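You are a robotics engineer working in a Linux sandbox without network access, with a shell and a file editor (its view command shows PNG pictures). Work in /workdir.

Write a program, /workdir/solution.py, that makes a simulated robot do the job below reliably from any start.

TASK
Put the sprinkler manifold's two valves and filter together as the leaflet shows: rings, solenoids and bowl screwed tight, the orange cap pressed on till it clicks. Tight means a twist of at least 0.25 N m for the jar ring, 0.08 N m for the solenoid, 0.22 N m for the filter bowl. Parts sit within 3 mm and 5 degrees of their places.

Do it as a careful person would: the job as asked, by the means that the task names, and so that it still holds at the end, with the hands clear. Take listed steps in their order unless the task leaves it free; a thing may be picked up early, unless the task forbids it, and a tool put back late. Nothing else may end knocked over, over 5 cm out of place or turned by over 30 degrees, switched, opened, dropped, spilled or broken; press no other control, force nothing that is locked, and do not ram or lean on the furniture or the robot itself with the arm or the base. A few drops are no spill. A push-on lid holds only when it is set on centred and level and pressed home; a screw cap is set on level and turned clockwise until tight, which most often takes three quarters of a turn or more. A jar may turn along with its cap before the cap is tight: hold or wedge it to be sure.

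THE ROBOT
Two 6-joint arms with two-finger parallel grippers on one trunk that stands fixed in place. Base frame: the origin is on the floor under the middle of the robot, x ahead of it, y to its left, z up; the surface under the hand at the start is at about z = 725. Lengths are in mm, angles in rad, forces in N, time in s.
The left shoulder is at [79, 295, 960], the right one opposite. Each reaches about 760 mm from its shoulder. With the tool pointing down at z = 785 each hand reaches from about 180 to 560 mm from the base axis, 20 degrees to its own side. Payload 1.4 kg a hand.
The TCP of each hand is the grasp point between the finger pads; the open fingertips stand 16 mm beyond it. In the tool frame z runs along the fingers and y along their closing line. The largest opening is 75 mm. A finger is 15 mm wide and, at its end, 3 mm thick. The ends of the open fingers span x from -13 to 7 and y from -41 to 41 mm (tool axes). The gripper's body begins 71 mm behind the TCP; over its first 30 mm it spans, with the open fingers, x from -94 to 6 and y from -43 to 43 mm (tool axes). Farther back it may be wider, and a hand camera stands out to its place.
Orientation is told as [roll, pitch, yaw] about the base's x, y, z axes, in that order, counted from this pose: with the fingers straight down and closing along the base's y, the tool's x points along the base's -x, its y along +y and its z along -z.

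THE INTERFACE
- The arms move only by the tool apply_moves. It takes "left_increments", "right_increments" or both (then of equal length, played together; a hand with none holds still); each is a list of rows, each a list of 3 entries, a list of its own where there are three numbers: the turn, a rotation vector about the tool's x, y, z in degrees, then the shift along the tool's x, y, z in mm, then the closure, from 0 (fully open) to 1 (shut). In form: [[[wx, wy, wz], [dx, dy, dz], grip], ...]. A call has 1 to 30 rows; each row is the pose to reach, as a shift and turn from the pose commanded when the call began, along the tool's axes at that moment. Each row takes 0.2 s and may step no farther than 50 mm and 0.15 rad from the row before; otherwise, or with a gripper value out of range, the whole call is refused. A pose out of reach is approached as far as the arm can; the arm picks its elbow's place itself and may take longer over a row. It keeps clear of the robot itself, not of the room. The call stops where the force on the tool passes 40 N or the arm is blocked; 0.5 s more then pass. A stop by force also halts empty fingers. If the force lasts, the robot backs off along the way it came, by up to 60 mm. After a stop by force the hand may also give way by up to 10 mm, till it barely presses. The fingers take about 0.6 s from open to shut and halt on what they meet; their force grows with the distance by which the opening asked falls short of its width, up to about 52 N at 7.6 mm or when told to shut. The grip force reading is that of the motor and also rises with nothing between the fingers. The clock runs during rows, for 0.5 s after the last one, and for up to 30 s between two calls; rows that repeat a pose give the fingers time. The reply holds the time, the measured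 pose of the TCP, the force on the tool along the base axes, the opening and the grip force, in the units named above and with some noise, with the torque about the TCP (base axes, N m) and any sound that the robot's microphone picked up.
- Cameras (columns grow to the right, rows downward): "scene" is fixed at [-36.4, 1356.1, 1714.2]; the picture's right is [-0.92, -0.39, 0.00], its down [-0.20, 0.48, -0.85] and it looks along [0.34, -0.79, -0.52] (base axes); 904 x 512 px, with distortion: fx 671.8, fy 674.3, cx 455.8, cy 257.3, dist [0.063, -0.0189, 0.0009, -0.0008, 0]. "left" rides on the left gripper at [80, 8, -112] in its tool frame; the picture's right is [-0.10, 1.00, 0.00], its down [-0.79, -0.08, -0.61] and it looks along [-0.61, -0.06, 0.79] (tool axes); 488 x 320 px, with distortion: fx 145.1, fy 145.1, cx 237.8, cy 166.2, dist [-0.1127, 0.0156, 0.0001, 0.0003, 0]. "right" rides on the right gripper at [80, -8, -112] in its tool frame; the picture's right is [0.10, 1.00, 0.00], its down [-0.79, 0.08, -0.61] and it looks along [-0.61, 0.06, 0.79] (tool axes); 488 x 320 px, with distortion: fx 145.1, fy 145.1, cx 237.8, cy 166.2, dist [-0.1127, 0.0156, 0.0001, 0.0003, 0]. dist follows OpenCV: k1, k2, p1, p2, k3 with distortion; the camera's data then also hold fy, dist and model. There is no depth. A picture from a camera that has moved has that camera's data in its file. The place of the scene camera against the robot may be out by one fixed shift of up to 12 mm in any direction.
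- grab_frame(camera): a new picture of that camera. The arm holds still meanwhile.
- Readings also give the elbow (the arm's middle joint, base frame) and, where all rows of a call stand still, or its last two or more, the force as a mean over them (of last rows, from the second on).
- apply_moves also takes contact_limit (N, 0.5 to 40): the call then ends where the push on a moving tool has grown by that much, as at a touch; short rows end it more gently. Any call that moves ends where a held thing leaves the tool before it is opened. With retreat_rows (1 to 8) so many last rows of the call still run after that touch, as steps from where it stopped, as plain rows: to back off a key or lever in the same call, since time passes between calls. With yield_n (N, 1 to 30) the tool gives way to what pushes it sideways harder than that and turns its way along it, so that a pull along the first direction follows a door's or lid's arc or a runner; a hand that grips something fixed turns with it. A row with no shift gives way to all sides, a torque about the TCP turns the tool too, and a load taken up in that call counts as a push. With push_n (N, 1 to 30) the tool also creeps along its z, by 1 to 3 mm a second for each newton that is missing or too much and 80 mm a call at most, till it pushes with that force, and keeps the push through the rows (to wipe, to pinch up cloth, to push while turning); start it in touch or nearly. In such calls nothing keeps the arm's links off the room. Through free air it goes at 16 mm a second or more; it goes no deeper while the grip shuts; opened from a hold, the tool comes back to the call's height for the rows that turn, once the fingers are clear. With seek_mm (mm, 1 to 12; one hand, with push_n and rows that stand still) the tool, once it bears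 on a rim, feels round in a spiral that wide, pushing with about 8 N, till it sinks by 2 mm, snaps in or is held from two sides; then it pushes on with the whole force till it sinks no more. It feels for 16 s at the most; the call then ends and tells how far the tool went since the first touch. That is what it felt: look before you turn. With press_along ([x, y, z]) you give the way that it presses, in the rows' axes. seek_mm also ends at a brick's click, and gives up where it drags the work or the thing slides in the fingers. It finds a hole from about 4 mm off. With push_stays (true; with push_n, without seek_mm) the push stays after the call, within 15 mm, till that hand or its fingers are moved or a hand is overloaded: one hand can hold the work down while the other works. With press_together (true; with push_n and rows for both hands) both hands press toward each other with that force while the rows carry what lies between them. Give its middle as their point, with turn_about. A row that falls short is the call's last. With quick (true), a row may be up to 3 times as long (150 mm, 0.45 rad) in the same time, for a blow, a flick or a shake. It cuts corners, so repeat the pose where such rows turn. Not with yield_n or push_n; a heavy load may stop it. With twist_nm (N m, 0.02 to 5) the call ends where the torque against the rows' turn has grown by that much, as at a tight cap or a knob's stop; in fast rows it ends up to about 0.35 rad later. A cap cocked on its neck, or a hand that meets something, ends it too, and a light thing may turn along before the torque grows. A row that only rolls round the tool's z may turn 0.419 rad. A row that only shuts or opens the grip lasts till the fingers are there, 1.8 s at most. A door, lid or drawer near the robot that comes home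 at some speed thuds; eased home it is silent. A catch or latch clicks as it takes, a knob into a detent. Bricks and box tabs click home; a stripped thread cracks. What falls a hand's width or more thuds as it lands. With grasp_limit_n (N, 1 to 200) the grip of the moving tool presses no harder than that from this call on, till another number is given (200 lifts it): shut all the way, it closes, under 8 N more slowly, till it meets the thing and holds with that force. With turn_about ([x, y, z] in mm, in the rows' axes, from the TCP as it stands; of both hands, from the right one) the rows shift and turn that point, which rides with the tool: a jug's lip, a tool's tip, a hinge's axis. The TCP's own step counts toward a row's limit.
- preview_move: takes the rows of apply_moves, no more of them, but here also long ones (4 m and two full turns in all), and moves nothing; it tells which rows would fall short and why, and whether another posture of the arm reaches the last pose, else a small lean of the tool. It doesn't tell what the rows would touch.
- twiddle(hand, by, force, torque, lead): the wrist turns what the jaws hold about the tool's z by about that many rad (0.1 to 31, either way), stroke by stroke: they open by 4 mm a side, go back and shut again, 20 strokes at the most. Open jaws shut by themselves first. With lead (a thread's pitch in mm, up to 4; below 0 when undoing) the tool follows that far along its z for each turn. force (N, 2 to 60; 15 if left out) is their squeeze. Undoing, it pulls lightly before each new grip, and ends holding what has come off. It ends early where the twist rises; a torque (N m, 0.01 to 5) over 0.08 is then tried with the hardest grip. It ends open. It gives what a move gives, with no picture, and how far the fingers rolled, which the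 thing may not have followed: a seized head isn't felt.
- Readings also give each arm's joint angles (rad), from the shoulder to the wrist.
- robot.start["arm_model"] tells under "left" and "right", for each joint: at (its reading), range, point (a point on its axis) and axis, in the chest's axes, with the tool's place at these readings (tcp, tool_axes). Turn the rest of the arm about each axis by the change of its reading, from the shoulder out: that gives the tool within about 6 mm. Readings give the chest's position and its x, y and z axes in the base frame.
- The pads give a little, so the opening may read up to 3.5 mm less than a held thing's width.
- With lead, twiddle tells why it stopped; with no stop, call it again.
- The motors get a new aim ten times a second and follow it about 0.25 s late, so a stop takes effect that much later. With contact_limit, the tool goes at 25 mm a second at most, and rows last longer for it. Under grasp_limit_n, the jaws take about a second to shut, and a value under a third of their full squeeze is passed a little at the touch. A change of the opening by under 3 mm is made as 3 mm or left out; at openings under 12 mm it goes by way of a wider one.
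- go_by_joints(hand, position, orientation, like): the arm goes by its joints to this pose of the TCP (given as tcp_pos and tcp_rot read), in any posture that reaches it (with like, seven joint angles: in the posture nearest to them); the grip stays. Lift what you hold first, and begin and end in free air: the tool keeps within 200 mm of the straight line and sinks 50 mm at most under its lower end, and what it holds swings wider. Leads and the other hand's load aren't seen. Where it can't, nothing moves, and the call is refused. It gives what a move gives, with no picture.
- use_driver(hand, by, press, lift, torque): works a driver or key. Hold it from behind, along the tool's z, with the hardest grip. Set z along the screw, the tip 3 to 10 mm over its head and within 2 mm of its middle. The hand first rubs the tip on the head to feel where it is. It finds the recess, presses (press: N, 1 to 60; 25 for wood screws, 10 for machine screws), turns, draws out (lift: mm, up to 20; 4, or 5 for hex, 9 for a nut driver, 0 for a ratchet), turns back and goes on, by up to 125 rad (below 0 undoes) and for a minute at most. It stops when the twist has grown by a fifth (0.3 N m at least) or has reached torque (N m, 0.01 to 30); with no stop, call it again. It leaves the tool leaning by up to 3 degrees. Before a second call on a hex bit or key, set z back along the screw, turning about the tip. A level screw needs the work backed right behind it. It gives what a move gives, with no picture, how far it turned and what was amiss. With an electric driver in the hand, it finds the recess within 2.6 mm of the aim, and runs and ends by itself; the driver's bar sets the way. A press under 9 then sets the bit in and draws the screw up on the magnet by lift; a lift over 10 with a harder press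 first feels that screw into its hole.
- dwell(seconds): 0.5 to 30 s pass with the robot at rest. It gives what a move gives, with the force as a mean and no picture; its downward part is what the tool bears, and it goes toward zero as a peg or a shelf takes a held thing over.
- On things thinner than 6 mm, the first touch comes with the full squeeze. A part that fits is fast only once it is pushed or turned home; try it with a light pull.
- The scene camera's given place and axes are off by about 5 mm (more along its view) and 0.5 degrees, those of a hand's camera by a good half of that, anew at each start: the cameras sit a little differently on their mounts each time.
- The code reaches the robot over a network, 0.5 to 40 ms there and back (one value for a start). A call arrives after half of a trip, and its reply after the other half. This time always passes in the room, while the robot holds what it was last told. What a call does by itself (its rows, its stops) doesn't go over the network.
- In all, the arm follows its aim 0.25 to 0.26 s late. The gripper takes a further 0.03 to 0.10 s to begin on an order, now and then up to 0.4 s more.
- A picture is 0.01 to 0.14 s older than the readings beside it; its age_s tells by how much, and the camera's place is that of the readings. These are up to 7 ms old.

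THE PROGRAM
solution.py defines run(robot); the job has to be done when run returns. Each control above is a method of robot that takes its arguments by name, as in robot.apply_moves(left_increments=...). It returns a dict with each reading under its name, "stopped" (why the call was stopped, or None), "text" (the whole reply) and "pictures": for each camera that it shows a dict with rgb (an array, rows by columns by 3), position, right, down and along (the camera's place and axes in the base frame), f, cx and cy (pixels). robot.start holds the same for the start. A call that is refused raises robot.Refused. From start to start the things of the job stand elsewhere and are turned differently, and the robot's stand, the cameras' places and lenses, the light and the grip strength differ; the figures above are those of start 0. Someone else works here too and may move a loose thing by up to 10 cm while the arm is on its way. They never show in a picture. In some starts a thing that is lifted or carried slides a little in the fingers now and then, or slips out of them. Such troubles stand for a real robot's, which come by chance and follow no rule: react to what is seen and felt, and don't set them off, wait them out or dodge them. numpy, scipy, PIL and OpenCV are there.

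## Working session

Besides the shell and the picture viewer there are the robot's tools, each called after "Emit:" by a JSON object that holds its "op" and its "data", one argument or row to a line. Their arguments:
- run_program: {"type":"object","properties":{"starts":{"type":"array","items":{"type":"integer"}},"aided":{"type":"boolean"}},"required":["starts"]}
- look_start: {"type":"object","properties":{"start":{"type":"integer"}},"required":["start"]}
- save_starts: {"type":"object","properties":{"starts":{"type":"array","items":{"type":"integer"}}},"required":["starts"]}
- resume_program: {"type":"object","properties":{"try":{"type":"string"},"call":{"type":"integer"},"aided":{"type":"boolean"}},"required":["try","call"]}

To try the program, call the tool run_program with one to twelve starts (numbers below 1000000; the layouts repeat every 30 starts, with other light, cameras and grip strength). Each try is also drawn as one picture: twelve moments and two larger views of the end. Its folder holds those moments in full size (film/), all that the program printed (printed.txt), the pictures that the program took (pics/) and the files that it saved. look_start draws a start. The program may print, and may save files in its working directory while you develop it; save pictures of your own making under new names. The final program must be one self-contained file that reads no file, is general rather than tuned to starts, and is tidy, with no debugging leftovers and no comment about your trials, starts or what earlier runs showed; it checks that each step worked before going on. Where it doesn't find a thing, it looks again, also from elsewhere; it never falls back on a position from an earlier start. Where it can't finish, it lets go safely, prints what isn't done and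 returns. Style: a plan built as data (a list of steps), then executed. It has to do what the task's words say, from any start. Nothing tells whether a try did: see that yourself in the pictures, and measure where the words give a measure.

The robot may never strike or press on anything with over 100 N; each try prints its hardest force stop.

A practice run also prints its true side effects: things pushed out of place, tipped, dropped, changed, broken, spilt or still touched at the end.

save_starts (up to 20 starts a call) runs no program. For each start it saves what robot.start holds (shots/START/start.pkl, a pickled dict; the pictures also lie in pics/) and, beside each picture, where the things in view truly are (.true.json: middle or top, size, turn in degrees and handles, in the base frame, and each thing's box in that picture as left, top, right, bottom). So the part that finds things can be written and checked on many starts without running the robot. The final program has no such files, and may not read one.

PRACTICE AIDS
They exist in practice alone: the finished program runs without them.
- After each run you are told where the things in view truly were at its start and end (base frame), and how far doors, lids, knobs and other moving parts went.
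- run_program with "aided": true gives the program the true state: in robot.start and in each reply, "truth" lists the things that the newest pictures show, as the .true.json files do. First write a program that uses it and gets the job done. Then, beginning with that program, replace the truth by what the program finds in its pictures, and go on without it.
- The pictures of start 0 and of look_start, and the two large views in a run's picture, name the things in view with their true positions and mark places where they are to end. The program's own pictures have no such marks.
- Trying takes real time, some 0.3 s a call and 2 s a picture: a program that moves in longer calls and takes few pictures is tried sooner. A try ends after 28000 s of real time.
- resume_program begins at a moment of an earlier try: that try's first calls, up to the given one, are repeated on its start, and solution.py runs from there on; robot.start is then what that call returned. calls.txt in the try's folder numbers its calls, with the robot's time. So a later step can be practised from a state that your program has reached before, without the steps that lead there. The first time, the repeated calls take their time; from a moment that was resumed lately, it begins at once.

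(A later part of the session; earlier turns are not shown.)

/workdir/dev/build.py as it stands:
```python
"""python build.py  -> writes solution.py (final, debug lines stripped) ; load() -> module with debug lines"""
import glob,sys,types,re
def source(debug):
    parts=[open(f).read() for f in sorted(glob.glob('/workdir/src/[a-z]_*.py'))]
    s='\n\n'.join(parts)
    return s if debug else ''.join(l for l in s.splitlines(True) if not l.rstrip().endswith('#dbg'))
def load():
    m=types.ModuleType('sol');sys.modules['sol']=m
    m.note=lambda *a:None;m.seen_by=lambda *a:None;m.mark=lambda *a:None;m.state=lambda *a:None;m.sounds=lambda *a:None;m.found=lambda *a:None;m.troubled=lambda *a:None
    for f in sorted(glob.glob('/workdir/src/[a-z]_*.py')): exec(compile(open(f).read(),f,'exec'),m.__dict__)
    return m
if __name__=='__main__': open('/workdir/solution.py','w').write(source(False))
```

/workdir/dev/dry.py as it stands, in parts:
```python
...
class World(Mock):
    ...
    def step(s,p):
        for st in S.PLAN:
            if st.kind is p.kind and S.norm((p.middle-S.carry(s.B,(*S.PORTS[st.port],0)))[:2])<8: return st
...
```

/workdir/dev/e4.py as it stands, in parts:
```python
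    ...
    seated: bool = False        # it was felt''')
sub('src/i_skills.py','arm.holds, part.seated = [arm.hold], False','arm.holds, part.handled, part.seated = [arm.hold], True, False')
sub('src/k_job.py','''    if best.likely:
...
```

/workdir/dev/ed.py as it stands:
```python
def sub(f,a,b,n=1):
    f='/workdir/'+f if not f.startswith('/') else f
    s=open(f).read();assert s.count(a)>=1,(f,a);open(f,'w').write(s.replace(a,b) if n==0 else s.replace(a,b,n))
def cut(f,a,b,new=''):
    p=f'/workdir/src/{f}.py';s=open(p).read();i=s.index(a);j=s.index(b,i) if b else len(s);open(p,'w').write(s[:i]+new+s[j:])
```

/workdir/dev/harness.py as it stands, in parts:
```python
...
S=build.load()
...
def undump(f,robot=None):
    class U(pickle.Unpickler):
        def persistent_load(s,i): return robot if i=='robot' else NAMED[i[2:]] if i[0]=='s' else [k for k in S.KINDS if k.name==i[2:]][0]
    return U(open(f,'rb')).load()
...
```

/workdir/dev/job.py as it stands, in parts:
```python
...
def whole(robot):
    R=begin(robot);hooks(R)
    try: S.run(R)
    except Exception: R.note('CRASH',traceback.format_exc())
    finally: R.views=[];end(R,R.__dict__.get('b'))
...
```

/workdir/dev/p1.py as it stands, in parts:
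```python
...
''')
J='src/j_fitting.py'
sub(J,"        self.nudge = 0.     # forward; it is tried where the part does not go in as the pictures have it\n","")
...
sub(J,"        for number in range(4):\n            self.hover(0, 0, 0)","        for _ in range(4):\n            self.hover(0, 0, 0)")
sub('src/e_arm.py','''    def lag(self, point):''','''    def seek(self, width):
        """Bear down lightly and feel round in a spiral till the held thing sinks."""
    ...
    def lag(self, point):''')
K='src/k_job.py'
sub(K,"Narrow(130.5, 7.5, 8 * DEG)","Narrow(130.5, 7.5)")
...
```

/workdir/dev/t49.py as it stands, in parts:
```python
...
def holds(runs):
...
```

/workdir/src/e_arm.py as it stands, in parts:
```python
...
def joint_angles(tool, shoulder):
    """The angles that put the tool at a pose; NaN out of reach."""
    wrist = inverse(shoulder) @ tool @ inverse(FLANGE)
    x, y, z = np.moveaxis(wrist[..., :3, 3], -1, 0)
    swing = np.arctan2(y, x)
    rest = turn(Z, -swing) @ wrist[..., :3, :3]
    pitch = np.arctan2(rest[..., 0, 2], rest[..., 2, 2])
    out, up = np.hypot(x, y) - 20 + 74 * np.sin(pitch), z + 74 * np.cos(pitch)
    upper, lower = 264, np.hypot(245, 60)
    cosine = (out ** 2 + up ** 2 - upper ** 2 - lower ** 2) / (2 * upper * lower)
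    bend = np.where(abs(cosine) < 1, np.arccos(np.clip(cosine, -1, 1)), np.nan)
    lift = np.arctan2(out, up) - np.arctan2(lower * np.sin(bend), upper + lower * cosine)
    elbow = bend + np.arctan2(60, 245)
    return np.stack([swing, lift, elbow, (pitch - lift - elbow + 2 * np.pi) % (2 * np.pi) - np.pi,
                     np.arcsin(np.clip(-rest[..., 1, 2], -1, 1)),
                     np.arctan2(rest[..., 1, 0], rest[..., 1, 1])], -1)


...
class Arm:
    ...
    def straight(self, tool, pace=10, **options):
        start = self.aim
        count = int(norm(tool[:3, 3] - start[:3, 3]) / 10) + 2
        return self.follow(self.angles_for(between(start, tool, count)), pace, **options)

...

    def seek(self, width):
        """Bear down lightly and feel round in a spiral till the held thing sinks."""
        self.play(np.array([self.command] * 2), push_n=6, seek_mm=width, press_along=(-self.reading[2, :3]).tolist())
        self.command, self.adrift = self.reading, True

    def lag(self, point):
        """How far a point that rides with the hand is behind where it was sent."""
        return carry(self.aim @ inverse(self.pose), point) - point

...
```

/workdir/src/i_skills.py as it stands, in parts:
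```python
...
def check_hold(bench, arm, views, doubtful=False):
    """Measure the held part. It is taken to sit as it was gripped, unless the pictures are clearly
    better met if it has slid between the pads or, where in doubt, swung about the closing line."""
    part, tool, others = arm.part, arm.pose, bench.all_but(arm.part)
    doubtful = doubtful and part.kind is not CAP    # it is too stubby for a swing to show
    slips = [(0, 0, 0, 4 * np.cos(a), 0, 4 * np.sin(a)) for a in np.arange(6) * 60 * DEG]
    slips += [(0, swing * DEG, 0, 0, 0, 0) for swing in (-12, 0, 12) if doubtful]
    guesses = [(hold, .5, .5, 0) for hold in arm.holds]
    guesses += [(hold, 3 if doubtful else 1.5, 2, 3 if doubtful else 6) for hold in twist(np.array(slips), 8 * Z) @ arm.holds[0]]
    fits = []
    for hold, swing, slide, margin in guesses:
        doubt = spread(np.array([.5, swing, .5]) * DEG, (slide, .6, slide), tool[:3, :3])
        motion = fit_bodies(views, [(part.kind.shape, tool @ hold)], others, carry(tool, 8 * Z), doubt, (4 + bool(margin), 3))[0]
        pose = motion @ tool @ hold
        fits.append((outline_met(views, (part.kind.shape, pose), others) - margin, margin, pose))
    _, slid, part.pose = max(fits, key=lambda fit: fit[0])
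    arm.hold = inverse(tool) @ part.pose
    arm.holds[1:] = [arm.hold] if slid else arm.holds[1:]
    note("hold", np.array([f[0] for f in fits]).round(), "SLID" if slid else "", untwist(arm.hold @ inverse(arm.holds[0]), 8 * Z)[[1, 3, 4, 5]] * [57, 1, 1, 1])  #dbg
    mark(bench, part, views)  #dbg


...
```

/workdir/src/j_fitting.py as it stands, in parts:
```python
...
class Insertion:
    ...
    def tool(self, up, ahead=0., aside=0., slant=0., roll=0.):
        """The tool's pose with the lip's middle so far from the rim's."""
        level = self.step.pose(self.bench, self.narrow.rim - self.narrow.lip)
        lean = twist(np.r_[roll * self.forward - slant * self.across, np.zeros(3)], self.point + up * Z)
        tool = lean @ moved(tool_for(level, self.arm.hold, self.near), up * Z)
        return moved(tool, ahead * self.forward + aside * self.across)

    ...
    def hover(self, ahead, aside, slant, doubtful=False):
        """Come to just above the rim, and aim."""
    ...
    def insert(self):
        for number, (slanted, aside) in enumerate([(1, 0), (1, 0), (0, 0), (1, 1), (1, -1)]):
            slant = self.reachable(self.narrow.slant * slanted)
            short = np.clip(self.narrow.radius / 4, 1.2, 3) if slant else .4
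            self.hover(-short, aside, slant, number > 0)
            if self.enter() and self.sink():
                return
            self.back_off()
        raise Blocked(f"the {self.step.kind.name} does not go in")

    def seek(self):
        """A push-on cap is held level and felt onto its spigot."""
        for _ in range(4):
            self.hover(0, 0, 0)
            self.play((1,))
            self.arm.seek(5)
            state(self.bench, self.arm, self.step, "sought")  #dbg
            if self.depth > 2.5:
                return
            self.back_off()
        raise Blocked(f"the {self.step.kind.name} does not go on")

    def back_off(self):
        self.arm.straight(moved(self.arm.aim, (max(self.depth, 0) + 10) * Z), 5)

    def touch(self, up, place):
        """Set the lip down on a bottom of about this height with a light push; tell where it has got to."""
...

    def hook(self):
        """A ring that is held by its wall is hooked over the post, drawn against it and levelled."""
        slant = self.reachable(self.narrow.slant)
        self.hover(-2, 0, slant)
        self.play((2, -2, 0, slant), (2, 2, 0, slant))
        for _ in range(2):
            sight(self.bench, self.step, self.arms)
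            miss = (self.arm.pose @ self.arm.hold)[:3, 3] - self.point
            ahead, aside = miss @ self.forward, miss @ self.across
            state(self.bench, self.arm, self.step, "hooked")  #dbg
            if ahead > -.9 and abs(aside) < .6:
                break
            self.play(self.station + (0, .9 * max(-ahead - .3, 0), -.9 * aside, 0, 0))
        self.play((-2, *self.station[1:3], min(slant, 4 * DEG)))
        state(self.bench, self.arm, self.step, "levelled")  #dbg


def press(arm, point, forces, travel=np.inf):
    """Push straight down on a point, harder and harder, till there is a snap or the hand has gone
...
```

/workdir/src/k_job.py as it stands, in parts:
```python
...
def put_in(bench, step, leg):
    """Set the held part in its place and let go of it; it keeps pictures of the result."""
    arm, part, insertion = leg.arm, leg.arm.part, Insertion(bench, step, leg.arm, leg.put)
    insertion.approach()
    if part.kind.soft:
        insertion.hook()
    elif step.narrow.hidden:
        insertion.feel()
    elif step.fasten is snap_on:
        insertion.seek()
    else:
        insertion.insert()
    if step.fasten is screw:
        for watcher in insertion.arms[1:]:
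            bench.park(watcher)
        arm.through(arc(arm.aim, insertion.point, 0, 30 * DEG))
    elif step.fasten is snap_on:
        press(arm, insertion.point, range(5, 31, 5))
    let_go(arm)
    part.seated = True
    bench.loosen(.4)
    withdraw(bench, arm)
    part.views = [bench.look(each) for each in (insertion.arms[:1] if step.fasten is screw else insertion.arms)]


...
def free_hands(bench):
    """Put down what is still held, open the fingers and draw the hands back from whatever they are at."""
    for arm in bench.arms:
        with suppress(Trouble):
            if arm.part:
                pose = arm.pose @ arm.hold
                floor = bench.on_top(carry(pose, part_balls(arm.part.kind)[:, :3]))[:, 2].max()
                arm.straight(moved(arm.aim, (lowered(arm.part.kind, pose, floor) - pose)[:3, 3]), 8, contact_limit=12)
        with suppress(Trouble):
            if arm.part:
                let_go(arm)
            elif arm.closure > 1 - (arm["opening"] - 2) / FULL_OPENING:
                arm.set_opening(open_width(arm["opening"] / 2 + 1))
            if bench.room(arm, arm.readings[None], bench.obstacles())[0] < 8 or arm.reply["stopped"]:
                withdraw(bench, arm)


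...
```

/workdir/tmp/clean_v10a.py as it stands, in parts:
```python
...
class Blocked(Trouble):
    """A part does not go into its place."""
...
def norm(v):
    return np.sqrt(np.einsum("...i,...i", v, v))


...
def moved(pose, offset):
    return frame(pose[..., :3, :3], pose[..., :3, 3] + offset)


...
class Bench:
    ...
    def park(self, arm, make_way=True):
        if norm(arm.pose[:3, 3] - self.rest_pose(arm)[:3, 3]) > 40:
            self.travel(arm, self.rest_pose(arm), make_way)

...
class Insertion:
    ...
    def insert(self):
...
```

View /workdir/tmp/a.jpg

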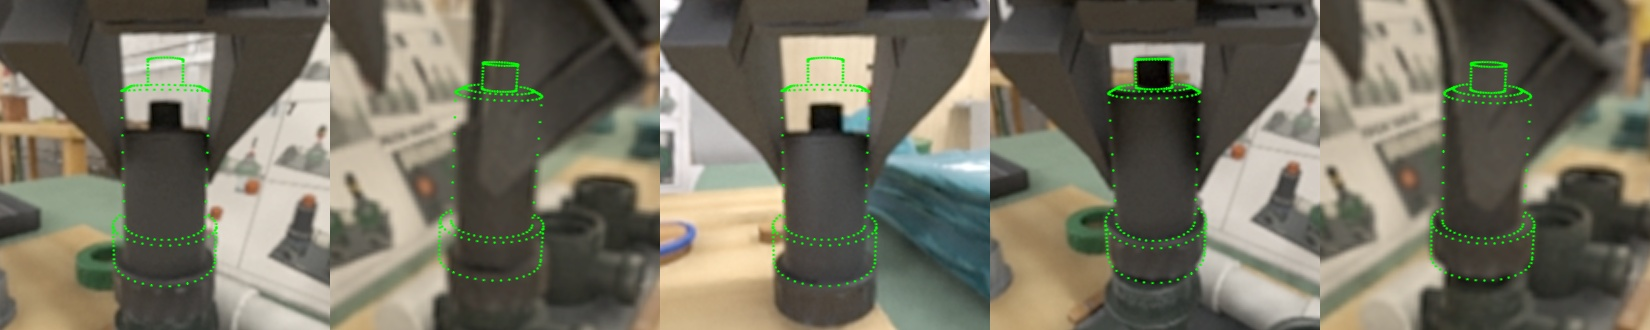

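```bash
cd /workdir/dev; cat > p3.py <<'EOF'
from ed import *
cut('j_fitting','    def seek(self):','    def back_off(self):')
J='src/j_fitting.py'
sub(J,'''            self.back_off()
        raise Blocked(f"the {self.step.kind.name} does not go in")

    def back_off(self):
        self.arm.straight(moved(self.arm.aim, (max(self.depth, 0) + 10) * Z), 5)
''','''            self.arm.straight(moved(self.arm.aim, (max(self.depth, 0) + 10) * Z), 5)
        raise Blocked(f"the {self.step.kind.name} does not go in")
''')
sub(J,'''    def hook(self):''','''    def dab(self):
        """A close-fitting cap is held level and set down lightly, at place after place along a spiral,
        till it sinks. Rubbing it over the rim would tip the manifold."""
        for number in range(36):
            if not number % 12:
                self.hover(0, 0, 0)
            place = .55 * np.sqrt(number) * np.array([np.cos(2.4 * number), np.sin(2.4 * number)])
            if self.touch(0, place)[2] < -5.5:
                return
        raise Blocked(f"the {self.step.kind.name} does not go on")

    def hook(self):''')
cut('e_arm','    def seek(self, width):','    def lag(self, point):')
K='src/k_job.py'
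sub(K,"insertion.seek()","insertion.dab()")
sub(K,"press(arm, insertion.point, range(5, 31, 5))","press(arm, insertion.point, range(4, 25, 4))")
sub(K,'''        with suppress(Trouble):
            if arm.part:
                pose''','''        with suppress(Exception):
            if arm.part:
                pose''')
sub(K,'''        with suppress(Trouble):
            if arm.part:
                let_go''','''        with suppress(Exception):
            if arm.part:
                let_go''')
sub(K,'''        with suppress(Trouble):
            bench.park(arm)''','''        with suppress(Exception):
            bench.park(arm)''')
sub('src/e_arm.py',"np.where(abs(cosine) < 1, np.arccos","np.where(abs(cosine) < 1.05, np.arccos")
sub('src/i_skills.py','''    slips += [(0, swing * DEG''','''    slips += [(0, 0, 0, *-drop * tool[2, :3] * (1, 0, 1)) for drop in np.arange(9, part.kind.length / 3.5, 4.5)]
    slips += [(0, swing * DEG''')
EOF
PYTHONPATH=. python p3.py; cat > t101.py <<'EOF'
from harness import *
import glob,sys
from multiprocessing import Pool
def f(fn):
    try: c=undump(fn)
    except Exception: return None
    b=c['b'];part=c['part']
    if part.kind.length<32 or not c['truth']: return None
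    arm=[a for a in b.arms if a.part is part][0];old=part.middle;out=[]
    S.note=lambda *a:out.append(a)
    S.check_hold(b,arm,c['views'])
    e0=old-c['truth']['at'];e1=part.middle-c['truth']['at']
    return fn[8:],part.kind.name,e0,e1,out[-1][1]
if __name__=='__main__':
    F=sorted(glob.glob('../runs/033_*/cases/*hold.pkl')+glob.glob('../runs/030_*/cases/*hold.pkl')+glob.glob('../runs/027_*/cases/*hold.pkl'))
    print(len(F))
    R=[r for r in Pool(8).map(f,F,4) if r];print(len(R))
    for r in R:
        if S.norm(r[2]-r[3])>2.5 or S.norm(r[3])>4.5: print(*r)
    import collections
    m=collections.defaultdict(list)
    for r in R:
        k=[k for k in S.KINDS if k.name==r[1]][0];n=len(np.arange(9,k.length/3.5,4.5))
        if n and S.norm(r[3])<4: m[r[1]].append(r[4][-n:].max()-r[4].max())
    for k,v in m.items(): print(k,len(v),np.sort(v)[-6:])
EOF
nproc; timeout 550 python t101.py
```

```text
2
702
111
030_start5/cases/0047_hold.pkl filter screen [ 0.42  0.35 -0.66] [ -0.92  -0.46 -20.15] [ -9. -12. -13. -13. -13. -12. -12. -24. -20.  -9.]
033_start17/cases/0068_hold.pkl filter bowl [ 0.18  1.13 17.98] [-0.21  0.76  0.56] [-31. -32. -32. -33. -33. -33. -33. -24.  -2.  -1.  -2.]
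033_start17/cases/0077_hold.pkl filter bowl [ 1.17 -0.41 17.89] [-0.01 -0.2  -1.62] [-25. -33. -34. -33. -31. -31. -32. -29. -26.  -9.  -9.]
filter screen 31 [-5. -2. -1. -1. -1.  0.]
filter bowl 77 [-5. -5. -4. -2.  0.  0.]
```

```bash
cd /workdir/dev; cat > p4.py <<'EOF'
from ed import *
I='src/i_skills.py'
sub(I,"    slips += [(0, 0, 0, *-drop * tool[2, :3] * (1, 0, 1)) for drop in np.arange(9, part.kind.length / 3.5, 4.5)]\n","")
sub(I,"    fits = []\n    for hold, swing, slide, margin","    guesses += [(moved(arm.holds[0], -drop * tool[2, :3] * (1 - Y)), 1.5, 2, 13)\n                for drop in np.arange(9, part.kind.length / 3.5, 4.5)]\n    fits = []\n    for hold, swing, slide, margin")
EOF
PYTHONPATH=. python p4.py; sed -i 's/Pool(8)/Pool(2)/' t101.py; timeout 550 python t101.py; grep -n "def check_hold" -A24 ../src/i_skills.py; python - <<'EOF'
from harness import *
print([(k.name,k.length) for k in S.KINDS])
EOF
```

```text
702
111
033_start17/cases/0068_hold.pkl filter bowl [ 0.18  1.13 17.98] [-0.21  0.76  0.56] [-31. -32. -32. -33. -33. -33. -33. -31.  -9.  -8.  -9.]
033_start17/cases/0077_hold.pkl filter bowl [ 1.17 -0.41 17.89] [-0.01 -0.2  -1.62] [-25. -33. -34. -33. -31. -31. -32. -36. -33. -16. -16.]
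filter screen 32 [-9. -8. -8. -8. -7. -7.]
filter bowl 77 [-12. -12. -11.  -9.   0.   0.]
130:def check_hold(bench, arm, views, doubtful=False):
131-    """Measure the held part. It is taken to sit as it was gripped, unless the pictures are clearly
132-    better met if it has slid between the pads or, where in doubt, swung about the closing line."""
133-    part, tool, others = arm.part, arm.pose, bench.all_but(arm.part)
134-    doubtful = doubtful and part.kind is not CAP    # it is too stubby for a swing to show
135-    slips = [(0, 0, 0, 4 * np.cos(a), 0, 4 * np.sin(a)) for a in np.arange(6) * 60 * DEG]
136-    slips += [(0, swing * DEG, 0, 0, 0, 0) for swing in (-12, 0, 12) if doubtful]
137-    guesses = [(hold, .5, .5, 0) for hold in arm.holds]
138-    guesses += [(hold, 3 if doubtful else 1.5, 2, 3 if doubtful else 6) for hold in twist(np.array(slips), 8 * Z) @ arm.holds[0]]
139-    guesses += [(moved(arm.holds[0], -drop * tool[2, :3] * (1 - Y)), 1.5, 2, 13)
140-                for drop in np.arange(9, part.kind.length / 3.5, 4.5)]
141-    fits = []
142-    for hold, swing, slide, margin in guesses:
143-        doubt = spread(np.array([.5, swing, .5]) * DEG, (slide, .6, slide), tool[:3, :3])
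144-        motion = fit_bodies(views, [(part.kind.shape, tool @ hold)], others, carry(tool, 8 * Z), doubt, (4 + bool(margin), 3))[0]
145-        pose = motion @ tool @ hold
146-        fits.append((outline_met(views, (part.kind.shape, pose), others) - margin, margin, pose))
147-    _, slid, part.pose = max(fits, key=lambda fit: fit[0])
148-    arm.hold = inverse(tool) @ part.pose
149-    arm.holds[1:] = [arm.hold] if slid else arm.holds[1:]
150-    note("hold", np.array([f[0] for f in fits]).round(), "SLID" if slid else "", untwist(arm.hold @ inverse(arm.holds[0]), 8 * Z)[[1, 3, 4, 5]] * [57, 1, 1, 1])  #dbg
151-    mark(bench, part, views)  #dbg
152-
153-
154-def watch(bench, arm, point):
[('jar ring', np.float64(17.5)), ('diaphragm', np.float64(26.0)), ('orange cap', np.float64(15.0)), ('gasket', np.float64(3.8)), ('bonnet', np.float64(46.0)), ('filter bowl', np.float64(91.0)), ('solenoid', np.float64(46.0)), ('filter screen', np.float64(70.0)), ('spring', np.float64(18.0)), ('plunger', np.float64(30.0))]
```

```bash
cd /workdir/dev; python build.py; python lint.py; cp ../solution.py ../tmp/clean_v10b.py
cat > ../solution.py <<'EOF'
import sys; sys.path.insert(0,'/workdir/dev')
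import job
def run(robot):
    job.S.PLAN[:]=job.S.PLAN[14:]
    job.whole(robot)
EOF
```

```text
UNDEFINED self in top
UNDEFINED bench in top
UNDEFINED part in top
unused global run
unused local snap_on 2283 {'step'}
unused local outline 227 {'eye'}
unused attrs []
long lines 0 131
```

Emit:
{"op": "run_program", "data": {
  "starts": [7,104,143,100,5,53,120,17,13,15,18,21],
  "aided": true
}}

```text
start 7: the program ran to its end; ended at 619 s after 324 calls; force stops 0; side effects: none; picture: runs/035_start7/film.png
truly, at the start (base frame, mm): diaphragm middle [372.0, 209.0, 738.0], turned 92.0 degrees; spring middle [352.0, 110.0, 734.0], turned -113.0 degrees; bonnet middle [530.0, 330.0, 760.0], turned -90.0 degrees; plunger middle [474.0, -33.0, 752.0], turned 59.0 degrees; diaphragm middle [343.0, 284.0, 738.0], turned 17.0 degrees; spring middle [501.0, -33.0, 746.0], turned 110.0 degrees; bonnet middle [530.0, 254.0, 760.0], turned -90.0 degrees; plunger middle [502.0, -108.0, 752.0], turned -171.0 degrees; gasket middle [532.0, -162.0, 747.0], turned -90.0 degrees; filter screen middle [491.0, -237.0, 772.0], turned -27.0 degrees; jar ring middle [632.0, 364.0, 746.0], turned -73.0 degrees; solenoid middle [371.0, 80.0, 738.0], turned 179.0 degrees; jar ring middle [628.0, 246.0, 746.0], turned -90.0 degrees; solenoid middle [434.0, -69.0, 750.0], turned -62.0 degrees; filter bowl middle [614.0, -187.0, 759.0], turned 72.0 degrees; flush cap middle [420.0, -287.0, 737.0], turned 3.0 degrees
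truly, at the end (base frame, mm): diaphragm middle [372.0, 209.0, 738.0], turned 92.0 degrees; spring middle [352.0, 110.0, 734.0], turned -113.0 degrees; bonnet middle [530.0, 330.0, 760.0], turned -90.0 degrees; plunger middle [474.0, -33.0, 752.0], turned 59.0 degrees; diaphragm middle [343.0, 284.0, 738.0], turned 17.0 degrees; spring middle [501.0, -33.0, 746.0], turned 110.0 degrees; bonnet middle [530.0, 254.0, 760.0], turned -90.0 degrees; plunger middle [502.0, -108.0, 752.0], turned -171.0 degrees; gasket middle [532.0, -162.0, 747.0], turned -90.0 degrees; filter screen middle [491.0, -237.0, 772.0], turned -27.0 degrees; jar ring middle [632.0, 364.0, 746.0], turned -73.0 degrees; solenoid middle [371.0, 80.0, 738.0], turned 179.0 degrees; jar ring middle [628.0, 246.0, 746.0], turned -90.0 degrees; solenoid middle [435.0, -71.0, 750.0], turned -66.0 degrees; filter bowl middle [579.0, 136.0, 822.0], turned -131.0 degrees; flush cap middle [579.0, 136.0, 865.0], turned -152.0 degrees
filter bowl, filter: the filter bowl slipped out of the fingers
orange cap, filter: the orange cap has moved
The valves and the filter are put together.

start 104: the program ran to its end; ended at 422 s after 240 calls; force stops 0; side effects: none; picture: runs/035_start104/film.png
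truly, at the start (base frame, mm): diaphragm middle [490.0, 230.0, 750.0], turned -90.0 degrees; spring middle [434.0, -100.0, 734.0], turned -24.0 degrees; bonnet middle [418.0, 249.0, 748.0], turned -8.0 degrees; plunger middle [400.0, -19.0, 740.0], turned -56.0 degrees; diaphragm middle [436.0, 124.0, 740.0], turned 76.0 degrees; spring middle [537.0, -137.0, 746.0], turned 100.0 degrees; bonnet middle [580.0, 154.0, 760.0], turned -90.0 degrees; plunger middle [481.0, -108.0, 752.0], turned 90.0 degrees; gasket middle [582.0, -262.0, 747.0], turned -90.0 degrees; filter screen middle [548.0, -322.0, 772.0], turned 141.0 degrees; jar ring middle [622.0, 240.0, 746.0], turned 62.0 degrees; solenoid middle [412.0, 31.0, 738.0], turned -123.0 degrees; jar ring middle [678.0, 146.0, 746.0], turned -90.0 degrees; solenoid middle [429.0, -339.0, 738.0], turned 173.0 degrees; filter bowl middle [672.0, -324.0, 759.0], turned 107.0 degrees; flush cap middle [414.0, -212.0, 732.0], turned -10.0 degrees
truly, at the end (base frame, mm): spring middle [434.0, -100.0, 734.0], turned -24.0 degrees; bonnet middle [418.0, 249.0, 748.0], turned -8.0 degrees; plunger middle [400.0, -19.0, 740.0], turned -56.0 degrees; diaphragm middle [436.0, 124.0, 740.0], turned 76.0 degrees; spring middle [537.0, -137.0, 746.0], turned 100.0 degrees; bonnet middle [580.0, 154.0, 760.0], turned -90.0 degrees; plunger middle [481.0, -108.0, 752.0], turned 90.0 degrees; gasket middle [582.0, -262.0, 747.0], turned -90.0 degrees; filter screen middle [548.0, -322.0, 772.0], turned 141.0 degrees; jar ring middle [622.0, 240.0, 746.0], turned 62.0 degrees; solenoid middle [412.0, 31.0, 738.0], turned -123.0 degrees; jar ring middle [678.0, 146.0, 746.0], turned -90.0 degrees; solenoid middle [429.0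, -339.0, 738.0], turned 173.0 degrees; filter bowl middle [629.0, 35.0, 822.0], turned -109.0 degrees; flush cap middle [629.0, 36.0, 865.0], turned -62.0 degrees; black tray middle [570.0, 450.0, 740.0], turned -90.0 degrees
The valves and the filter are put together.

start 143: the program ran to its end; ended at 399 s after 215 calls; force stops 0; side effects: none; picture: runs/035_start143/film.png
truly, at the start (base frame, mm): diaphragm middle [377.0, 197.0, 738.0], turned -35.0 degrees; spring middle [412.0, -58.0, 746.0], turned -140.0 degrees; bonnet middle [461.0, 188.0, 760.0], turned 90.0 degrees; plunger middle [482.0, -192.0, 752.0], turned -143.0 degrees; diaphragm middle [361.0, 115.0, 738.0], turned -100.0 degrees; spring middle [370.0, -60.0, 734.0], turned -122.0 degrees; bonnet middle [530.0, 104.0, 760.0], turned -90.0 degrees; plunger middle [372.0, 14.0, 740.0], turned 115.0 degrees; gasket middle [532.0, -312.0, 747.0], turned -90.0 degrees; filter screen middle [560.0, -401.0, 772.0], turned -89.0 degrees; jar ring middle [615.0, 187.0, 746.0], turned 38.0 degrees; solenoid middle [414.0, -115.0, 750.0], turned 42.0 degrees; jar ring middle [628.0, 96.0, 746.0], turned -90.0 degrees; solenoid middle [371.0, -367.0, 738.0], turned 89.0 degrees; filter bowl middle [623.0, -378.0, 759.0], turned 49.0 degrees; flush cap middle [386.0, -309.0, 737.0], turned -88.0 degrees
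truly, at the end (base frame, mm): diaphragm middle [377.0, 197.0, 738.0], turned -35.0 degrees; spring middle [412.0, -58.0, 746.0], turned -140.0 degrees; bonnet middle [461.0, 188.0, 760.0], turned 90.0 degrees; plunger middle [482.0, -192.0, 752.0], turned -143.0 degrees; diaphragm middle [361.0, 115.0, 738.0], turned -100.0 degrees; spring middle [370.0, -60.0, 734.0], turned -122.0 degrees; bonnet middle [530.0, 104.0, 760.0], turned -90.0 degrees; plunger middle [372.0, 14.0, 740.0], turned 115.0 degrees; gasket middle [532.0, -312.0, 747.0], turned -90.0 degrees; filter screen middle [560.0, -401.0, 772.0], turned -89.0 degrees; jar ring middle [615.0, 187.0, 746.0], turned 38.0 degrees; solenoid middle [414.0, -115.0, 750.0], turned 42.0 degrees; jar ring middle [628.0, 96.0, 746.0], turned -90.0 degrees; solenoid middle [371.0, -367.0, 738.0], turned 89.0 degrees; filter bowl middle [580.0, -15.0, 822.0], turned -158.0 degrees; flush cap middle [580.0, -15.0, 865.0], turned 128.0 degrees
The valves and the filter are put together.

start 100: the program ran to its end; ended at 588 s after 310 calls; force stops 0; side effects: none; picture: runs/035_start100/film.png
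truly, at the start (base frame, mm): diaphragm middle [424.0, 273.0, 750.0], turned 176.0 degrees; spring middle [369.0, 129.0, 734.0], turned -114.0 degrees; bonnet middle [377.0, 198.0, 748.0], turned 81.0 degrees; plunger middle [408.0, -24.0, 752.0], turned -172.0 degrees; diaphragm middle [466.0, 213.0, 750.0], turned -98.0 degrees; spring middle [385.0, 81.0, 734.0], turned 38.0 degrees; bonnet middle [556.0, 205.0, 760.0], turned 81.0 degrees; plunger middle [508.0, -153.0, 752.0], turned 103.0 degrees; gasket middle [532.0, -212.0, 747.0], turned -90.0 degrees; filter screen middle [668.0, -304.0, 772.0], turned -65.0 degrees; jar ring middle [628.0, 282.0, 746.0], turned -90.0 degrees; solenoid middle [369.0, -26.0, 738.0], turned 123.0 degrees; jar ring middle [628.0, 196.0, 746.0], turned -90.0 degrees; solenoid middle [359.0, -257.0, 738.0], turned 160.0 degrees; filter bowl middle [582.0, -289.0, 759.0], turned 159.0 degrees; flush cap middle [369.0, -314.0, 732.0], turned 10.0 degrees
truly, at the end (base frame, mm): diaphragm middle [424.0, 273.0, 750.0], turned 175.0 degrees; spring middle [369.0, 129.0, 734.0], turned -114.0 degrees; bonnet middle [377.0, 198.0, 748.0], turned 81.0 degrees; plunger middle [408.0, -24.0, 752.0], turned -172.0 degrees; diaphragm middle [466.0, 213.0, 750.0], turned -98.0 degrees; spring middle [385.0, 81.0, 734.0], turned 38.0 degrees; bonnet middle [556.0, 205.0, 760.0], turned 80.0 degrees; plunger middle [508.0, -154.0, 752.0], turned 103.0 degrees; gasket middle [532.0, -212.0, 747.0], turned -90.0 degrees; filter screen middle [668.0, -304.0, 772.0], turned -65.0 degrees; jar ring middle [628.0, 282.0, 746.0], turned -90.0 degrees; solenoid middle [369.0, -26.0, 738.0], turned 123.0 degrees; jar ring middle [628.0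, 196.0, 746.0], turned -90.0 degrees; solenoid middle [359.0, -257.0, 738.0], turned 160.0 degrees; filter bowl middle [578.0, 85.0, 823.0], turned 168.0 degrees; flush cap middle [578.0, 85.0, 864.0], turned -36.0 degrees
The valves and the filter are put together.

start 5: the program ran to its end; ended at 382 s after 209 calls; force stops 0; side effects: none; picture: runs/035_start5/film.png
truly, at the start (base frame, mm): diaphragm middle [514.0, 292.0, 750.0], turned 52.0 degrees; spring middle [460.0, -25.0, 746.0], turned 39.0 degrees; bonnet middle [423.0, 336.0, 748.0], turned -38.0 degrees; plunger middle [417.0, 129.0, 740.0], turned 61.0 degrees; diaphragm middle [429.0, 240.0, 738.0], turned 123.0 degrees; spring middle [398.0, 61.0, 734.0], turned -60.0 degrees; bonnet middle [580.0, 254.0, 760.0], turned -90.0 degrees; plunger middle [440.0, 162.0, 740.0], turned -115.0 degrees; gasket middle [582.0, -162.0, 747.0], turned -90.0 degrees; filter screen middle [673.0, -259.0, 772.0], turned 170.0 degrees; jar ring middle [684.0, 369.0, 746.0], turned 83.0 degrees; solenoid middle [400.0, 12.0, 738.0], turned -104.0 degrees; jar ring middle [678.0, 246.0, 746.0], turned -90.0 degrees; solenoid middle [463.0, -97.0, 750.0], turned 10.0 degrees; filter bowl middle [701.0, -173.0, 759.0], turned 161.0 degrees; flush cap middle [472.0, -140.0, 744.0], turned 12.0 degrees
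truly, at the end (base frame, mm): diaphragm middle [514.0, 292.0, 750.0], turned 52.0 degrees; spring middle [460.0, -25.0, 746.0], turned 39.0 degrees; bonnet middle [423.0, 336.0, 748.0], turned -38.0 degrees; plunger middle [417.0, 129.0, 740.0], turned 61.0 degrees; diaphragm middle [429.0, 240.0, 738.0], turned 123.0 degrees; spring middle [398.0, 61.0, 734.0], turned -60.0 degrees; bonnet middle [580.0, 254.0, 760.0], turned -90.0 degrees; plunger middle [440.0, 162.0, 740.0], turned -115.0 degrees; gasket middle [582.0, -162.0, 747.0], turned -90.0 degrees; filter screen middle [673.0, -259.0, 772.0], turned 170.0 degrees; jar ring middle [684.0, 369.0, 746.0], turned 83.0 degrees; solenoid middle [400.0, 12.0, 738.0], turned -104.0 degrees; jar ring middle [678.0, 246.0, 746.0], turned -90.0 degrees; solenoid middle [464.0, -99.0, 750.0], turned -79.0 degrees; filter bowl middle [628.0, 136.0, 822.0], turned 162.0 degrees; flush cap middle [628.0, 136.0, 864.0], turned 59.0 degrees
The valves and the filter are put together.

start 53: the program ran to its end; ended at 399 s after 216 calls; force stops 0; side effects: none; picture: runs/035_start53/film.png
truly, at the start (base frame, mm): diaphragm middle [377.0, 197.0, 738.0], turned -35.0 degrees; spring middle [412.0, -58.0, 746.0], turned -140.0 degrees; bonnet middle [461.0, 188.0, 760.0], turned 90.0 degrees; plunger middle [482.0, -192.0, 752.0], turned -143.0 degrees; diaphragm middle [361.0, 115.0, 738.0], turned -100.0 degrees; spring middle [370.0, -60.0, 734.0], turned -122.0 degrees; bonnet middle [530.0, 104.0, 760.0], turned -90.0 degrees; plunger middle [372.0, 14.0, 740.0], turned 115.0 degrees; gasket middle [532.0, -312.0, 747.0], turned -90.0 degrees; filter screen middle [560.0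, -401.0, 772.0], turned -89.0 degrees; jar ring middle [615.0, 187.0, 746.0], turned 38.0 degrees; solenoid middle [414.0, -115.0, 750.0], turned 42.0 degrees; jar ring middle [628.0, 96.0, 746.0], turned -90.0 degrees; solenoid middle [371.0, -367.0, 738.0], turned 89.0 degrees; filter bowl middle [623.0, -378.0, 759.0], turned 49.0 degrees; flush cap middle [386.0, -309.0, 737.0], turned -88.0 degrees
truly, at the end (base frame, mm): diaphragm middle [377.0, 197.0, 738.0], turned -35.0 degrees; spring middle [412.0, -58.0, 746.0], turned -140.0 degrees; bonnet middle [461.0, 188.0, 760.0], turned 90.0 degrees; plunger middle [482.0, -192.0, 752.0], turned -143.0 degrees; diaphragm middle [361.0, 115.0, 738.0], turned -100.0 degrees; spring middle [370.0, -60.0, 734.0], turned -122.0 degrees; bonnet middle [530.0, 104.0, 760.0], turned -90.0 degrees; plunger middle [372.0, 14.0, 740.0], turned 115.0 degrees; gasket middle [532.0, -312.0, 747.0], turned -90.0 degrees; filter screen middle [560.0, -401.0, 772.0], turned -89.0 degrees; jar ring middle [615.0, 187.0, 746.0], turned 38.0 degrees; solenoid middle [414.0, -116.0, 750.0], turned 42.0 degrees; jar ring middle [628.0, 96.0, 746.0], turned -90.0 degrees; solenoid middle [371.0, -367.0, 738.0], turned 89.0 degrees; filter bowl middle [579.0, -15.0, 822.0], turned -140.0 degrees; flush cap middle [578.0, -15.0, 865.0], turned 127.0 degrees
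The valves and the filter are put together.

start 120: the program ran to its end; ended at 369 s after 204 calls; force stops 0; side effects: none; picture: runs/035_start120/film.png
truly, at the start (base frame, mm): diaphragm middle [408.0, 271.0, 738.0], turned -171.0 degrees; spring middle [407.0, 39.0, 734.0], turned 52.0 degrees; bonnet middle [580.0, 330.0, 760.0], turned -90.0 degrees; plunger middle [406.0, 100.0, 740.0], turned -96.0 degrees; diaphragm middle [473.0, 296.0, 750.0], turned -147.0 degrees; spring middle [432.0, 1.0, 734.0], turned 141.0 degrees; bonnet middle [580.0, 254.0, 760.0], turned -90.0 degrees; plunger middle [545.0, -107.0, 752.0], turned -152.0 degrees; gasket middle [582.0, -162.0, 747.0], turned -90.0 degrees; filter screen middle [552.0, -231.0, 772.0], turned 149.0 degrees; jar ring middle [701.0, 350.0, 746.0], turned 174.0 degrees; solenoid middle [413.0, 179.0, 738.0], turned -179.0 degrees; jar ring middle [678.0, 246.0, 746.0], turned -90.0 degrees; solenoid middle [390.0, -174.0, 738.0], turned -83.0 degrees; filter bowl middle [721.0, -233.0, 756.0], turned -18.0 degrees; flush cap middle [464.0, -208.0, 744.0], turned 41.0 degrees
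truly, at the end (base frame, mm): spring middle [407.0, 39.0, 734.0], turned 52.0 degrees; bonnet middle [580.0, 330.0, 760.0], turned -90.0 degrees; plunger middle [406.0, 100.0, 740.0], turned -96.0 degrees; spring middle [432.0, 1.0, 734.0], turned 141.0 degrees; bonnet middle [580.0, 254.0, 760.0], turned -90.0 degrees; plunger middle [545.0, -107.0, 752.0], turned -151.0 degrees; gasket middle [582.0, -162.0, 747.0], turned -90.0 degrees; filter screen middle [552.0, -231.0, 772.0], turned 149.0 degrees; jar ring middle [701.0, 350.0, 746.0], turned 174.0 degrees; solenoid middle [413.0, 179.0, 738.0], turned -179.0 degrees; jar ring middle [678.0, 246.0, 746.0], turned -90.0 degrees; solenoid middle [381.0, -227.0, 738.0], turned 90.0 degrees; filter bowl middle [629.0, 136.0, 822.0], turned 17.0 degrees; flush cap middle [629.0, 136.0, 864.0], turned 72.0 degrees; folded teal t-shirt middle [576.0, -427.0, 777.0], turned -90.0 degrees; folded teal t-shirt middle [580.0, -432.0, 756.0], turned -89.0 degrees
The valves and the filter are put together.

start 17: the program ran to its end; ended at 371 s after 205 calls; force stops 0; side effects: none; picture: runs/035_start17/film.png
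truly, at the start (base frame, mm): diaphragm middle [452.0, 111.0, 750.0], turned 96.0 degrees; spring middle [360.0, -32.0, 734.0], turned 178.0 degrees; bonnet middle [377.0, 163.0, 748.0], turned -132.0 degrees; plunger middle [342.0, -100.0, 740.0], turned 81.0 degrees; diaphragm middle [376.0, 72.0, 738.0], turned -34.0 degrees; spring middle [482.0, -273.0, 746.0], turned -73.0 degrees; bonnet middle [530.0, 104.0, 760.0], turned -90.0 degrees; plunger middle [364.0, -106.0, 740.0], turned 159.0 degrees; gasket middle [532.0, -312.0, 747.0], turned -90.0 degrees; filter screen middle [570.0, -412.0, 772.0], turned -127.0 degrees; jar ring middle [496.0, 211.0, 746.0], turned 48.0 degrees; solenoid middle [334.0, 15.0, 738.0], turned -141.0 degrees; jar ring middle [628.0, 96.0, 746.0], turned -90.0 degrees; solenoid middle [349.0, -313.0, 738.0], turned -134.0 degrees; filter bowl middle [665.0, -342.0, 756.0], turned 74.0 degrees; flush cap middle [403.0, -348.0, 744.0], turned 169.0 degrees
truly, at the end (base frame, mm): diaphragm middle [452.0, 111.0, 750.0], turned 96.0 degrees; spring middle [360.0, -32.0, 734.0], turned 178.0 degrees; plunger middle [342.0, -100.0, 740.0], turned 81.0 degrees; diaphragm middle [376.0, 72.0, 738.0], turned -34.0 degrees; spring middle [482.0, -273.0, 746.0], turned -73.0 degrees; bonnet middle [530.0, 104.0, 760.0], turned -90.0 degrees; plunger middle [364.0, -106.0, 740.0], turned 159.0 degrees; gasket middle [532.0, -312.0, 747.0], turned -90.0 degrees; filter screen middle [570.0, -412.0, 772.0], turned -127.0 degrees; jar ring middle [496.0, 211.0, 746.0], turned 49.0 degrees; solenoid middle [334.0, 15.0, 738.0], turned -141.0 degrees; jar ring middle [628.0, 96.0, 746.0], turned -90.0 degrees; solenoid middle [349.0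, -313.0, 738.0], turned -134.0 degrees; filter bowl middle [580.0, -14.0, 822.0], turned -144.0 degrees; flush cap middle [580.0, -14.0, 864.0], turned -126.0 degrees; yellow towel middle [495.0, 392.0, 749.0], its own corners [[603.0, 382.0, 730.0], [556.0, 481.0, 730.0], [395.0, 440.0, 774.0], [453.0, 274.0, 747.0]], 23% lying open
The valves and the filter are put together.

start 13: the program ran to its end; ended at 401 s after 217 calls; force stops 0; side effects: none; picture: runs/035_start13/film.png
truly, at the start (base frame, mm): diaphragm middle [427.0, 239.0, 738.0], turned -163.0 degrees; bonnet middle [563.0, 234.0, 760.0], turned -142.0 degrees; plunger middle [470.0, -114.0, 752.0], turned -29.0 degrees; diaphragm middle [453.0, 168.0, 750.0], turned -180.0 degrees; spring middle [402.0, 73.0, 734.0], turned -58.0 degrees; bonnet middle [580.0, 154.0, 760.0], turned -90.0 degrees; plunger middle [559.0, -133.0, 752.0], turned 138.0 degrees; gasket middle [582.0, -262.0, 747.0], turned -90.0 degrees; filter screen middle [582.0, -336.0, 772.0], turned -90.0 degrees; jar ring middle [660.0, 261.0, 746.0], turned 28.0 degrees; solenoid middle [437.0, -39.0, 744.0], turned -137.0 degrees; jar ring middle [678.0, 146.0, 746.0], turned -90.0 degrees; solenoid middle [489.0, -313.0, 750.0], turned 41.0 degrees; filter bowl middle [671.0, -353.0, 759.0], turned -78.0 degrees; flush cap middle [419.0, -322.0, 732.0], turned 168.0 degrees; yellow towel middle [545.0, 442.0, 749.0], its own corners [[653.0, 432.0, 730.0], [606.0, 531.0, 730.0], [445.0, 490.0, 774.0], [503.0, 324.0, 747.0]], 23% lying open
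truly, at the end (base frame, mm): spring middle [439.0, -145.0, 734.0], turned -22.0 degrees; bonnet middle [563.0, 234.0, 760.0], turned -142.0 degrees; plunger middle [470.0, -114.0, 752.0], turned -29.0 degrees; diaphragm middle [453.0, 168.0, 750.0], turned -180.0 degrees; spring middle [402.0, 73.0, 734.0], turned -58.0 degrees; bonnet middle [580.0, 154.0, 760.0], turned -90.0 degrees; plunger middle [559.0, -133.0, 752.0], turned 138.0 degrees; gasket middle [582.0, -262.0, 747.0], turned -90.0 degrees; filter screen middle [582.0, -336.0, 772.0], turned -90.0 degrees; jar ring middle [660.0, 261.0, 746.0], turned 28.0 degrees; solenoid middle [436.0, -39.0, 744.0], turned -136.0 degrees; jar ring middle [678.0, 146.0, 746.0], turned -90.0 degrees; solenoid middle [489.0, -313.0, 750.0], turned 41.0 degrees; filter bowl middle [628.0, 36.0, 822.0], turned -171.0 degrees; flush cap middle [628.0, 36.0, 864.0], turned -149.0 degrees; yellow towel middle [545.0, 442.0, 749.0], its own corners [[653.0, 432.0, 730.0], [606.0, 531.0, 730.0], [445.0, 490.0, 774.0], [503.0, 324.0, 747.0]], 23% lying open
The valves and the filter are put together.

start 15: the program ran to its end; ended at 336 s after 192 calls; force stops 0; side effects: none; picture: runs/035_start15/film.png
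truly, at the start (base frame, mm): diaphragm middle [440.0, 230.0, 750.0], turned -90.0 degrees; spring middle [344.0, 53.0, 734.0], turned 156.0 degrees; bonnet middle [377.0, 215.0, 748.0], turned 19.0 degrees; plunger middle [379.0, -48.0, 740.0], turned -42.0 degrees; diaphragm middle [343.0, 131.0, 738.0], turned -115.0 degrees; spring middle [389.0, -85.0, 734.0], turned -145.0 degrees; bonnet middle [530.0, 154.0, 760.0], turned -90.0 degrees; plunger middle [442.0, -109.0, 752.0], turned -134.0 degrees; gasket middle [532.0, -262.0, 747.0], turned -90.0 degrees; filter screen middle [618.0, -347.0, 772.0], turned -161.0 degrees; jar ring middle [647.0, 261.0, 746.0], turned -121.0 degrees; solenoid middle [405.0, 49.0, 750.0], turned 135.0 degrees; jar ring middle [628.0, 146.0, 746.0], turned -90.0 degrees; solenoid middle [349.0, -156.0, 738.0], turned -43.0 degrees; filter bowl middle [628.0, -290.0, 782.0], turned -90.0 degrees; flush cap middle [381.0, -269.0, 732.0], turned 108.0 degrees
truly, at the end (base frame, mm): diaphragm middle [440.0, 230.0, 750.0], turned -90.0 degrees; spring middle [344.0, 53.0, 734.0], turned 156.0 degrees; bonnet middle [377.0, 215.0, 748.0], turned 19.0 degrees; plunger middle [379.0, -48.0, 740.0], turned -42.0 degrees; spring middle [389.0, -85.0, 734.0], turned -145.0 degrees; bonnet middle [530.0, 154.0, 760.0], turned -90.0 degrees; plunger middle [442.0, -109.0, 752.0], turned -134.0 degrees; gasket middle [532.0, -262.0, 747.0], turned -90.0 degrees; filter screen middle [618.0, -347.0, 772.0], turned -161.0 degrees; jar ring middle [647.0, 261.0, 746.0], turned -121.0 degrees; solenoid middle [405.0, 51.0, 750.0], turned 82.0 degrees; jar ring middle [628.0, 146.0, 746.0], turned -90.0 degrees; solenoid middle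 [349.0, -156.0, 738.0], turned -43.0 degrees; filter bowl middle [580.0, 35.0, 822.0], turned -65.0 degrees; flush cap middle [580.0, 35.0, 864.0], turned 124.0 degrees; yellow towel middle [495.0, 442.0, 749.0], its own corners [[603.0, 432.0, 730.0], [556.0, 531.0, 730.0], [395.0, 490.0, 774.0], [453.0, 324.0, 747.0]], 23% lying open
The valves and the filter are put together.

start 18: the program ran to its end; ended at 403 s after 218 calls; force stops 0; side effects: none; picture: runs/035_start18/film.png
truly, at the start (base frame, mm): diaphragm middle [394.0, 98.0, 738.0], turned -119.0 degrees; spring middle [458.0, -53.0, 746.0], turned 110.0 degrees; bonnet middle [406.0, 217.0, 748.0], turned -80.0 degrees; plunger middle [558.0, -131.0, 752.0], turned -136.0 degrees; diaphragm middle [505.0, 199.0, 750.0], turned -112.0 degrees; spring middle [391.0, -50.0, 734.0], turned -22.0 degrees; bonnet middle [580.0, 154.0, 760.0], turned -90.0 degrees; plunger middle [523.0, -131.0, 752.0], turned -153.0 degrees; gasket middle [582.0, -262.0, 747.0], turned -90.0 degrees; filter screen middle [562.0, -362.0, 772.0], turned -168.0 degrees; jar ring middle [667.0, 242.0, 746.0], turned 138.0 degrees; solenoid middle [456.0, -139.0, 750.0], turned 58.0 degrees; jar ring middle [678.0, 146.0, 746.0], turned -90.0 degrees; solenoid middle [426.0, -256.0, 738.0], turned 148.0 degrees; filter bowl middle [676.0, -351.0, 759.0], turned -148.0 degrees; flush cap middle [401.0, -190.0, 732.0], turned -130.0 degrees
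truly, at the end (base frame, mm): diaphragm middle [394.0, 98.0, 738.0], turned -119.0 degrees; spring middle [458.0, -53.0, 746.0], turned 110.0 degrees; bonnet middle [406.0, 217.0, 748.0], turned -80.0 degrees; plunger middle [558.0, -131.0, 752.0], turned -136.0 degrees; diaphragm middle [505.0, 199.0, 750.0], turned -112.0 degrees; spring middle [391.0, -50.0, 734.0], turned -22.0 degrees; bonnet middle [580.0, 154.0, 760.0], turned -90.0 degrees; plunger middle [523.0, -131.0, 752.0], turned -153.0 degrees; gasket middle [582.0, -262.0, 747.0], turned -90.0 degrees; filter screen middle [562.0, -362.0, 772.0], turned -168.0 degrees; jar ring middle [667.0, 242.0, 746.0], turned 138.0 degrees; solenoid middle [457.0, -136.0, 750.0], turned 64.0 degrees; jar ring middle [678.0, 146.0, 746.0], turned -90.0 degrees; solenoid middle [426.0, -256.0, 738.0], turned 148.0 degrees; filter bowl middle [629.0, 36.0, 822.0], turned -34.0 degrees; flush cap middle [629.0, 36.0, 864.0], turned -94.0 degrees
The valves and the filter are put together.

start 21: the program ran to its end; ended at 415 s after 230 calls; force stops 0; side effects: none; picture: runs/035_start21/film.png
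truly, at the start (base frame, mm): diaphragm middle [458.0, 247.0, 750.0], turned 12.0 degrees; spring middle [424.0, 28.0, 746.0], turned 7.0 degrees; bonnet middle [381.0, 135.0, 754.0], turned -142.0 degrees; plunger middle [341.0, 27.0, 740.0], turned -145.0 degrees; diaphragm middle [367.0, 220.0, 738.0], turned 127.0 degrees; spring middle [386.0, -127.0, 734.0], turned -115.0 degrees; bonnet middle [530.0, 154.0, 760.0], turned -90.0 degrees; gasket middle [532.0, -262.0, 747.0], turned -90.0 degrees; filter screen middle [535.0, -366.0, 772.0], turned 162.0 degrees; jar ring middle [610.0, 265.0, 746.0], turned 141.0 degrees; solenoid middle [384.0, -49.0, 744.0], turned -140.0 degrees; jar ring middle [628.0, 146.0, 746.0], turned -90.0 degrees; solenoid middle [357.0, -239.0, 738.0], turned -114.0 degrees; filter bowl middle [636.0, -311.0, 759.0], turned 56.0 degrees; flush cap middle [366.0, -180.0, 732.0], turned -155.0 degrees; folded teal t-shirt middle [526.0, -527.0, 777.0], turned -90.0 degrees
truly, at the end (base frame, mm): spring middle [424.0, 28.0, 746.0], turned 7.0 degrees; bonnet middle [380.0, 135.0, 754.0], turned -143.0 degrees; plunger middle [341.0, 27.0, 740.0], turned -145.0 degrees; spring middle [386.0, -127.0, 734.0], turned -115.0 degrees; bonnet middle [530.0, 154.0, 760.0], turned -90.0 degrees; plunger middle [463.0, -138.0, 752.0], turned 171.0 degrees; gasket middle [532.0, -262.0, 747.0], turned -90.0 degrees; filter screen middle [535.0, -366.0, 772.0], turned 162.0 degrees; jar ring middle [609.0, 265.0, 746.0], turned 141.0 degrees; solenoid middle [383.0, -49.0, 744.0], turned -140.0 degrees; jar ring middle [628.0, 146.0, 746.0], turned -90.0 degrees; solenoid middle [357.0, -239.0, 738.0], turned -114.0 degrees; filter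 bowl middle [579.0, 37.0, 822.0], turned 179.0 degrees; flush cap middle [579.0, 37.0, 864.0], turned -109.0 degrees; yellow towel middle [494.0, 442.0, 749.0], its own corners [[603.0, 433.0, 730.0], [556.0, 531.0, 730.0], [395.0, 490.0, 774.0], [452.0, 324.0, 747.0]], 23% lying open; folded teal t-shirt middle [526.0, -527.0, 777.0], turned -90.0 degrees
The valves and the filter are put together.
```

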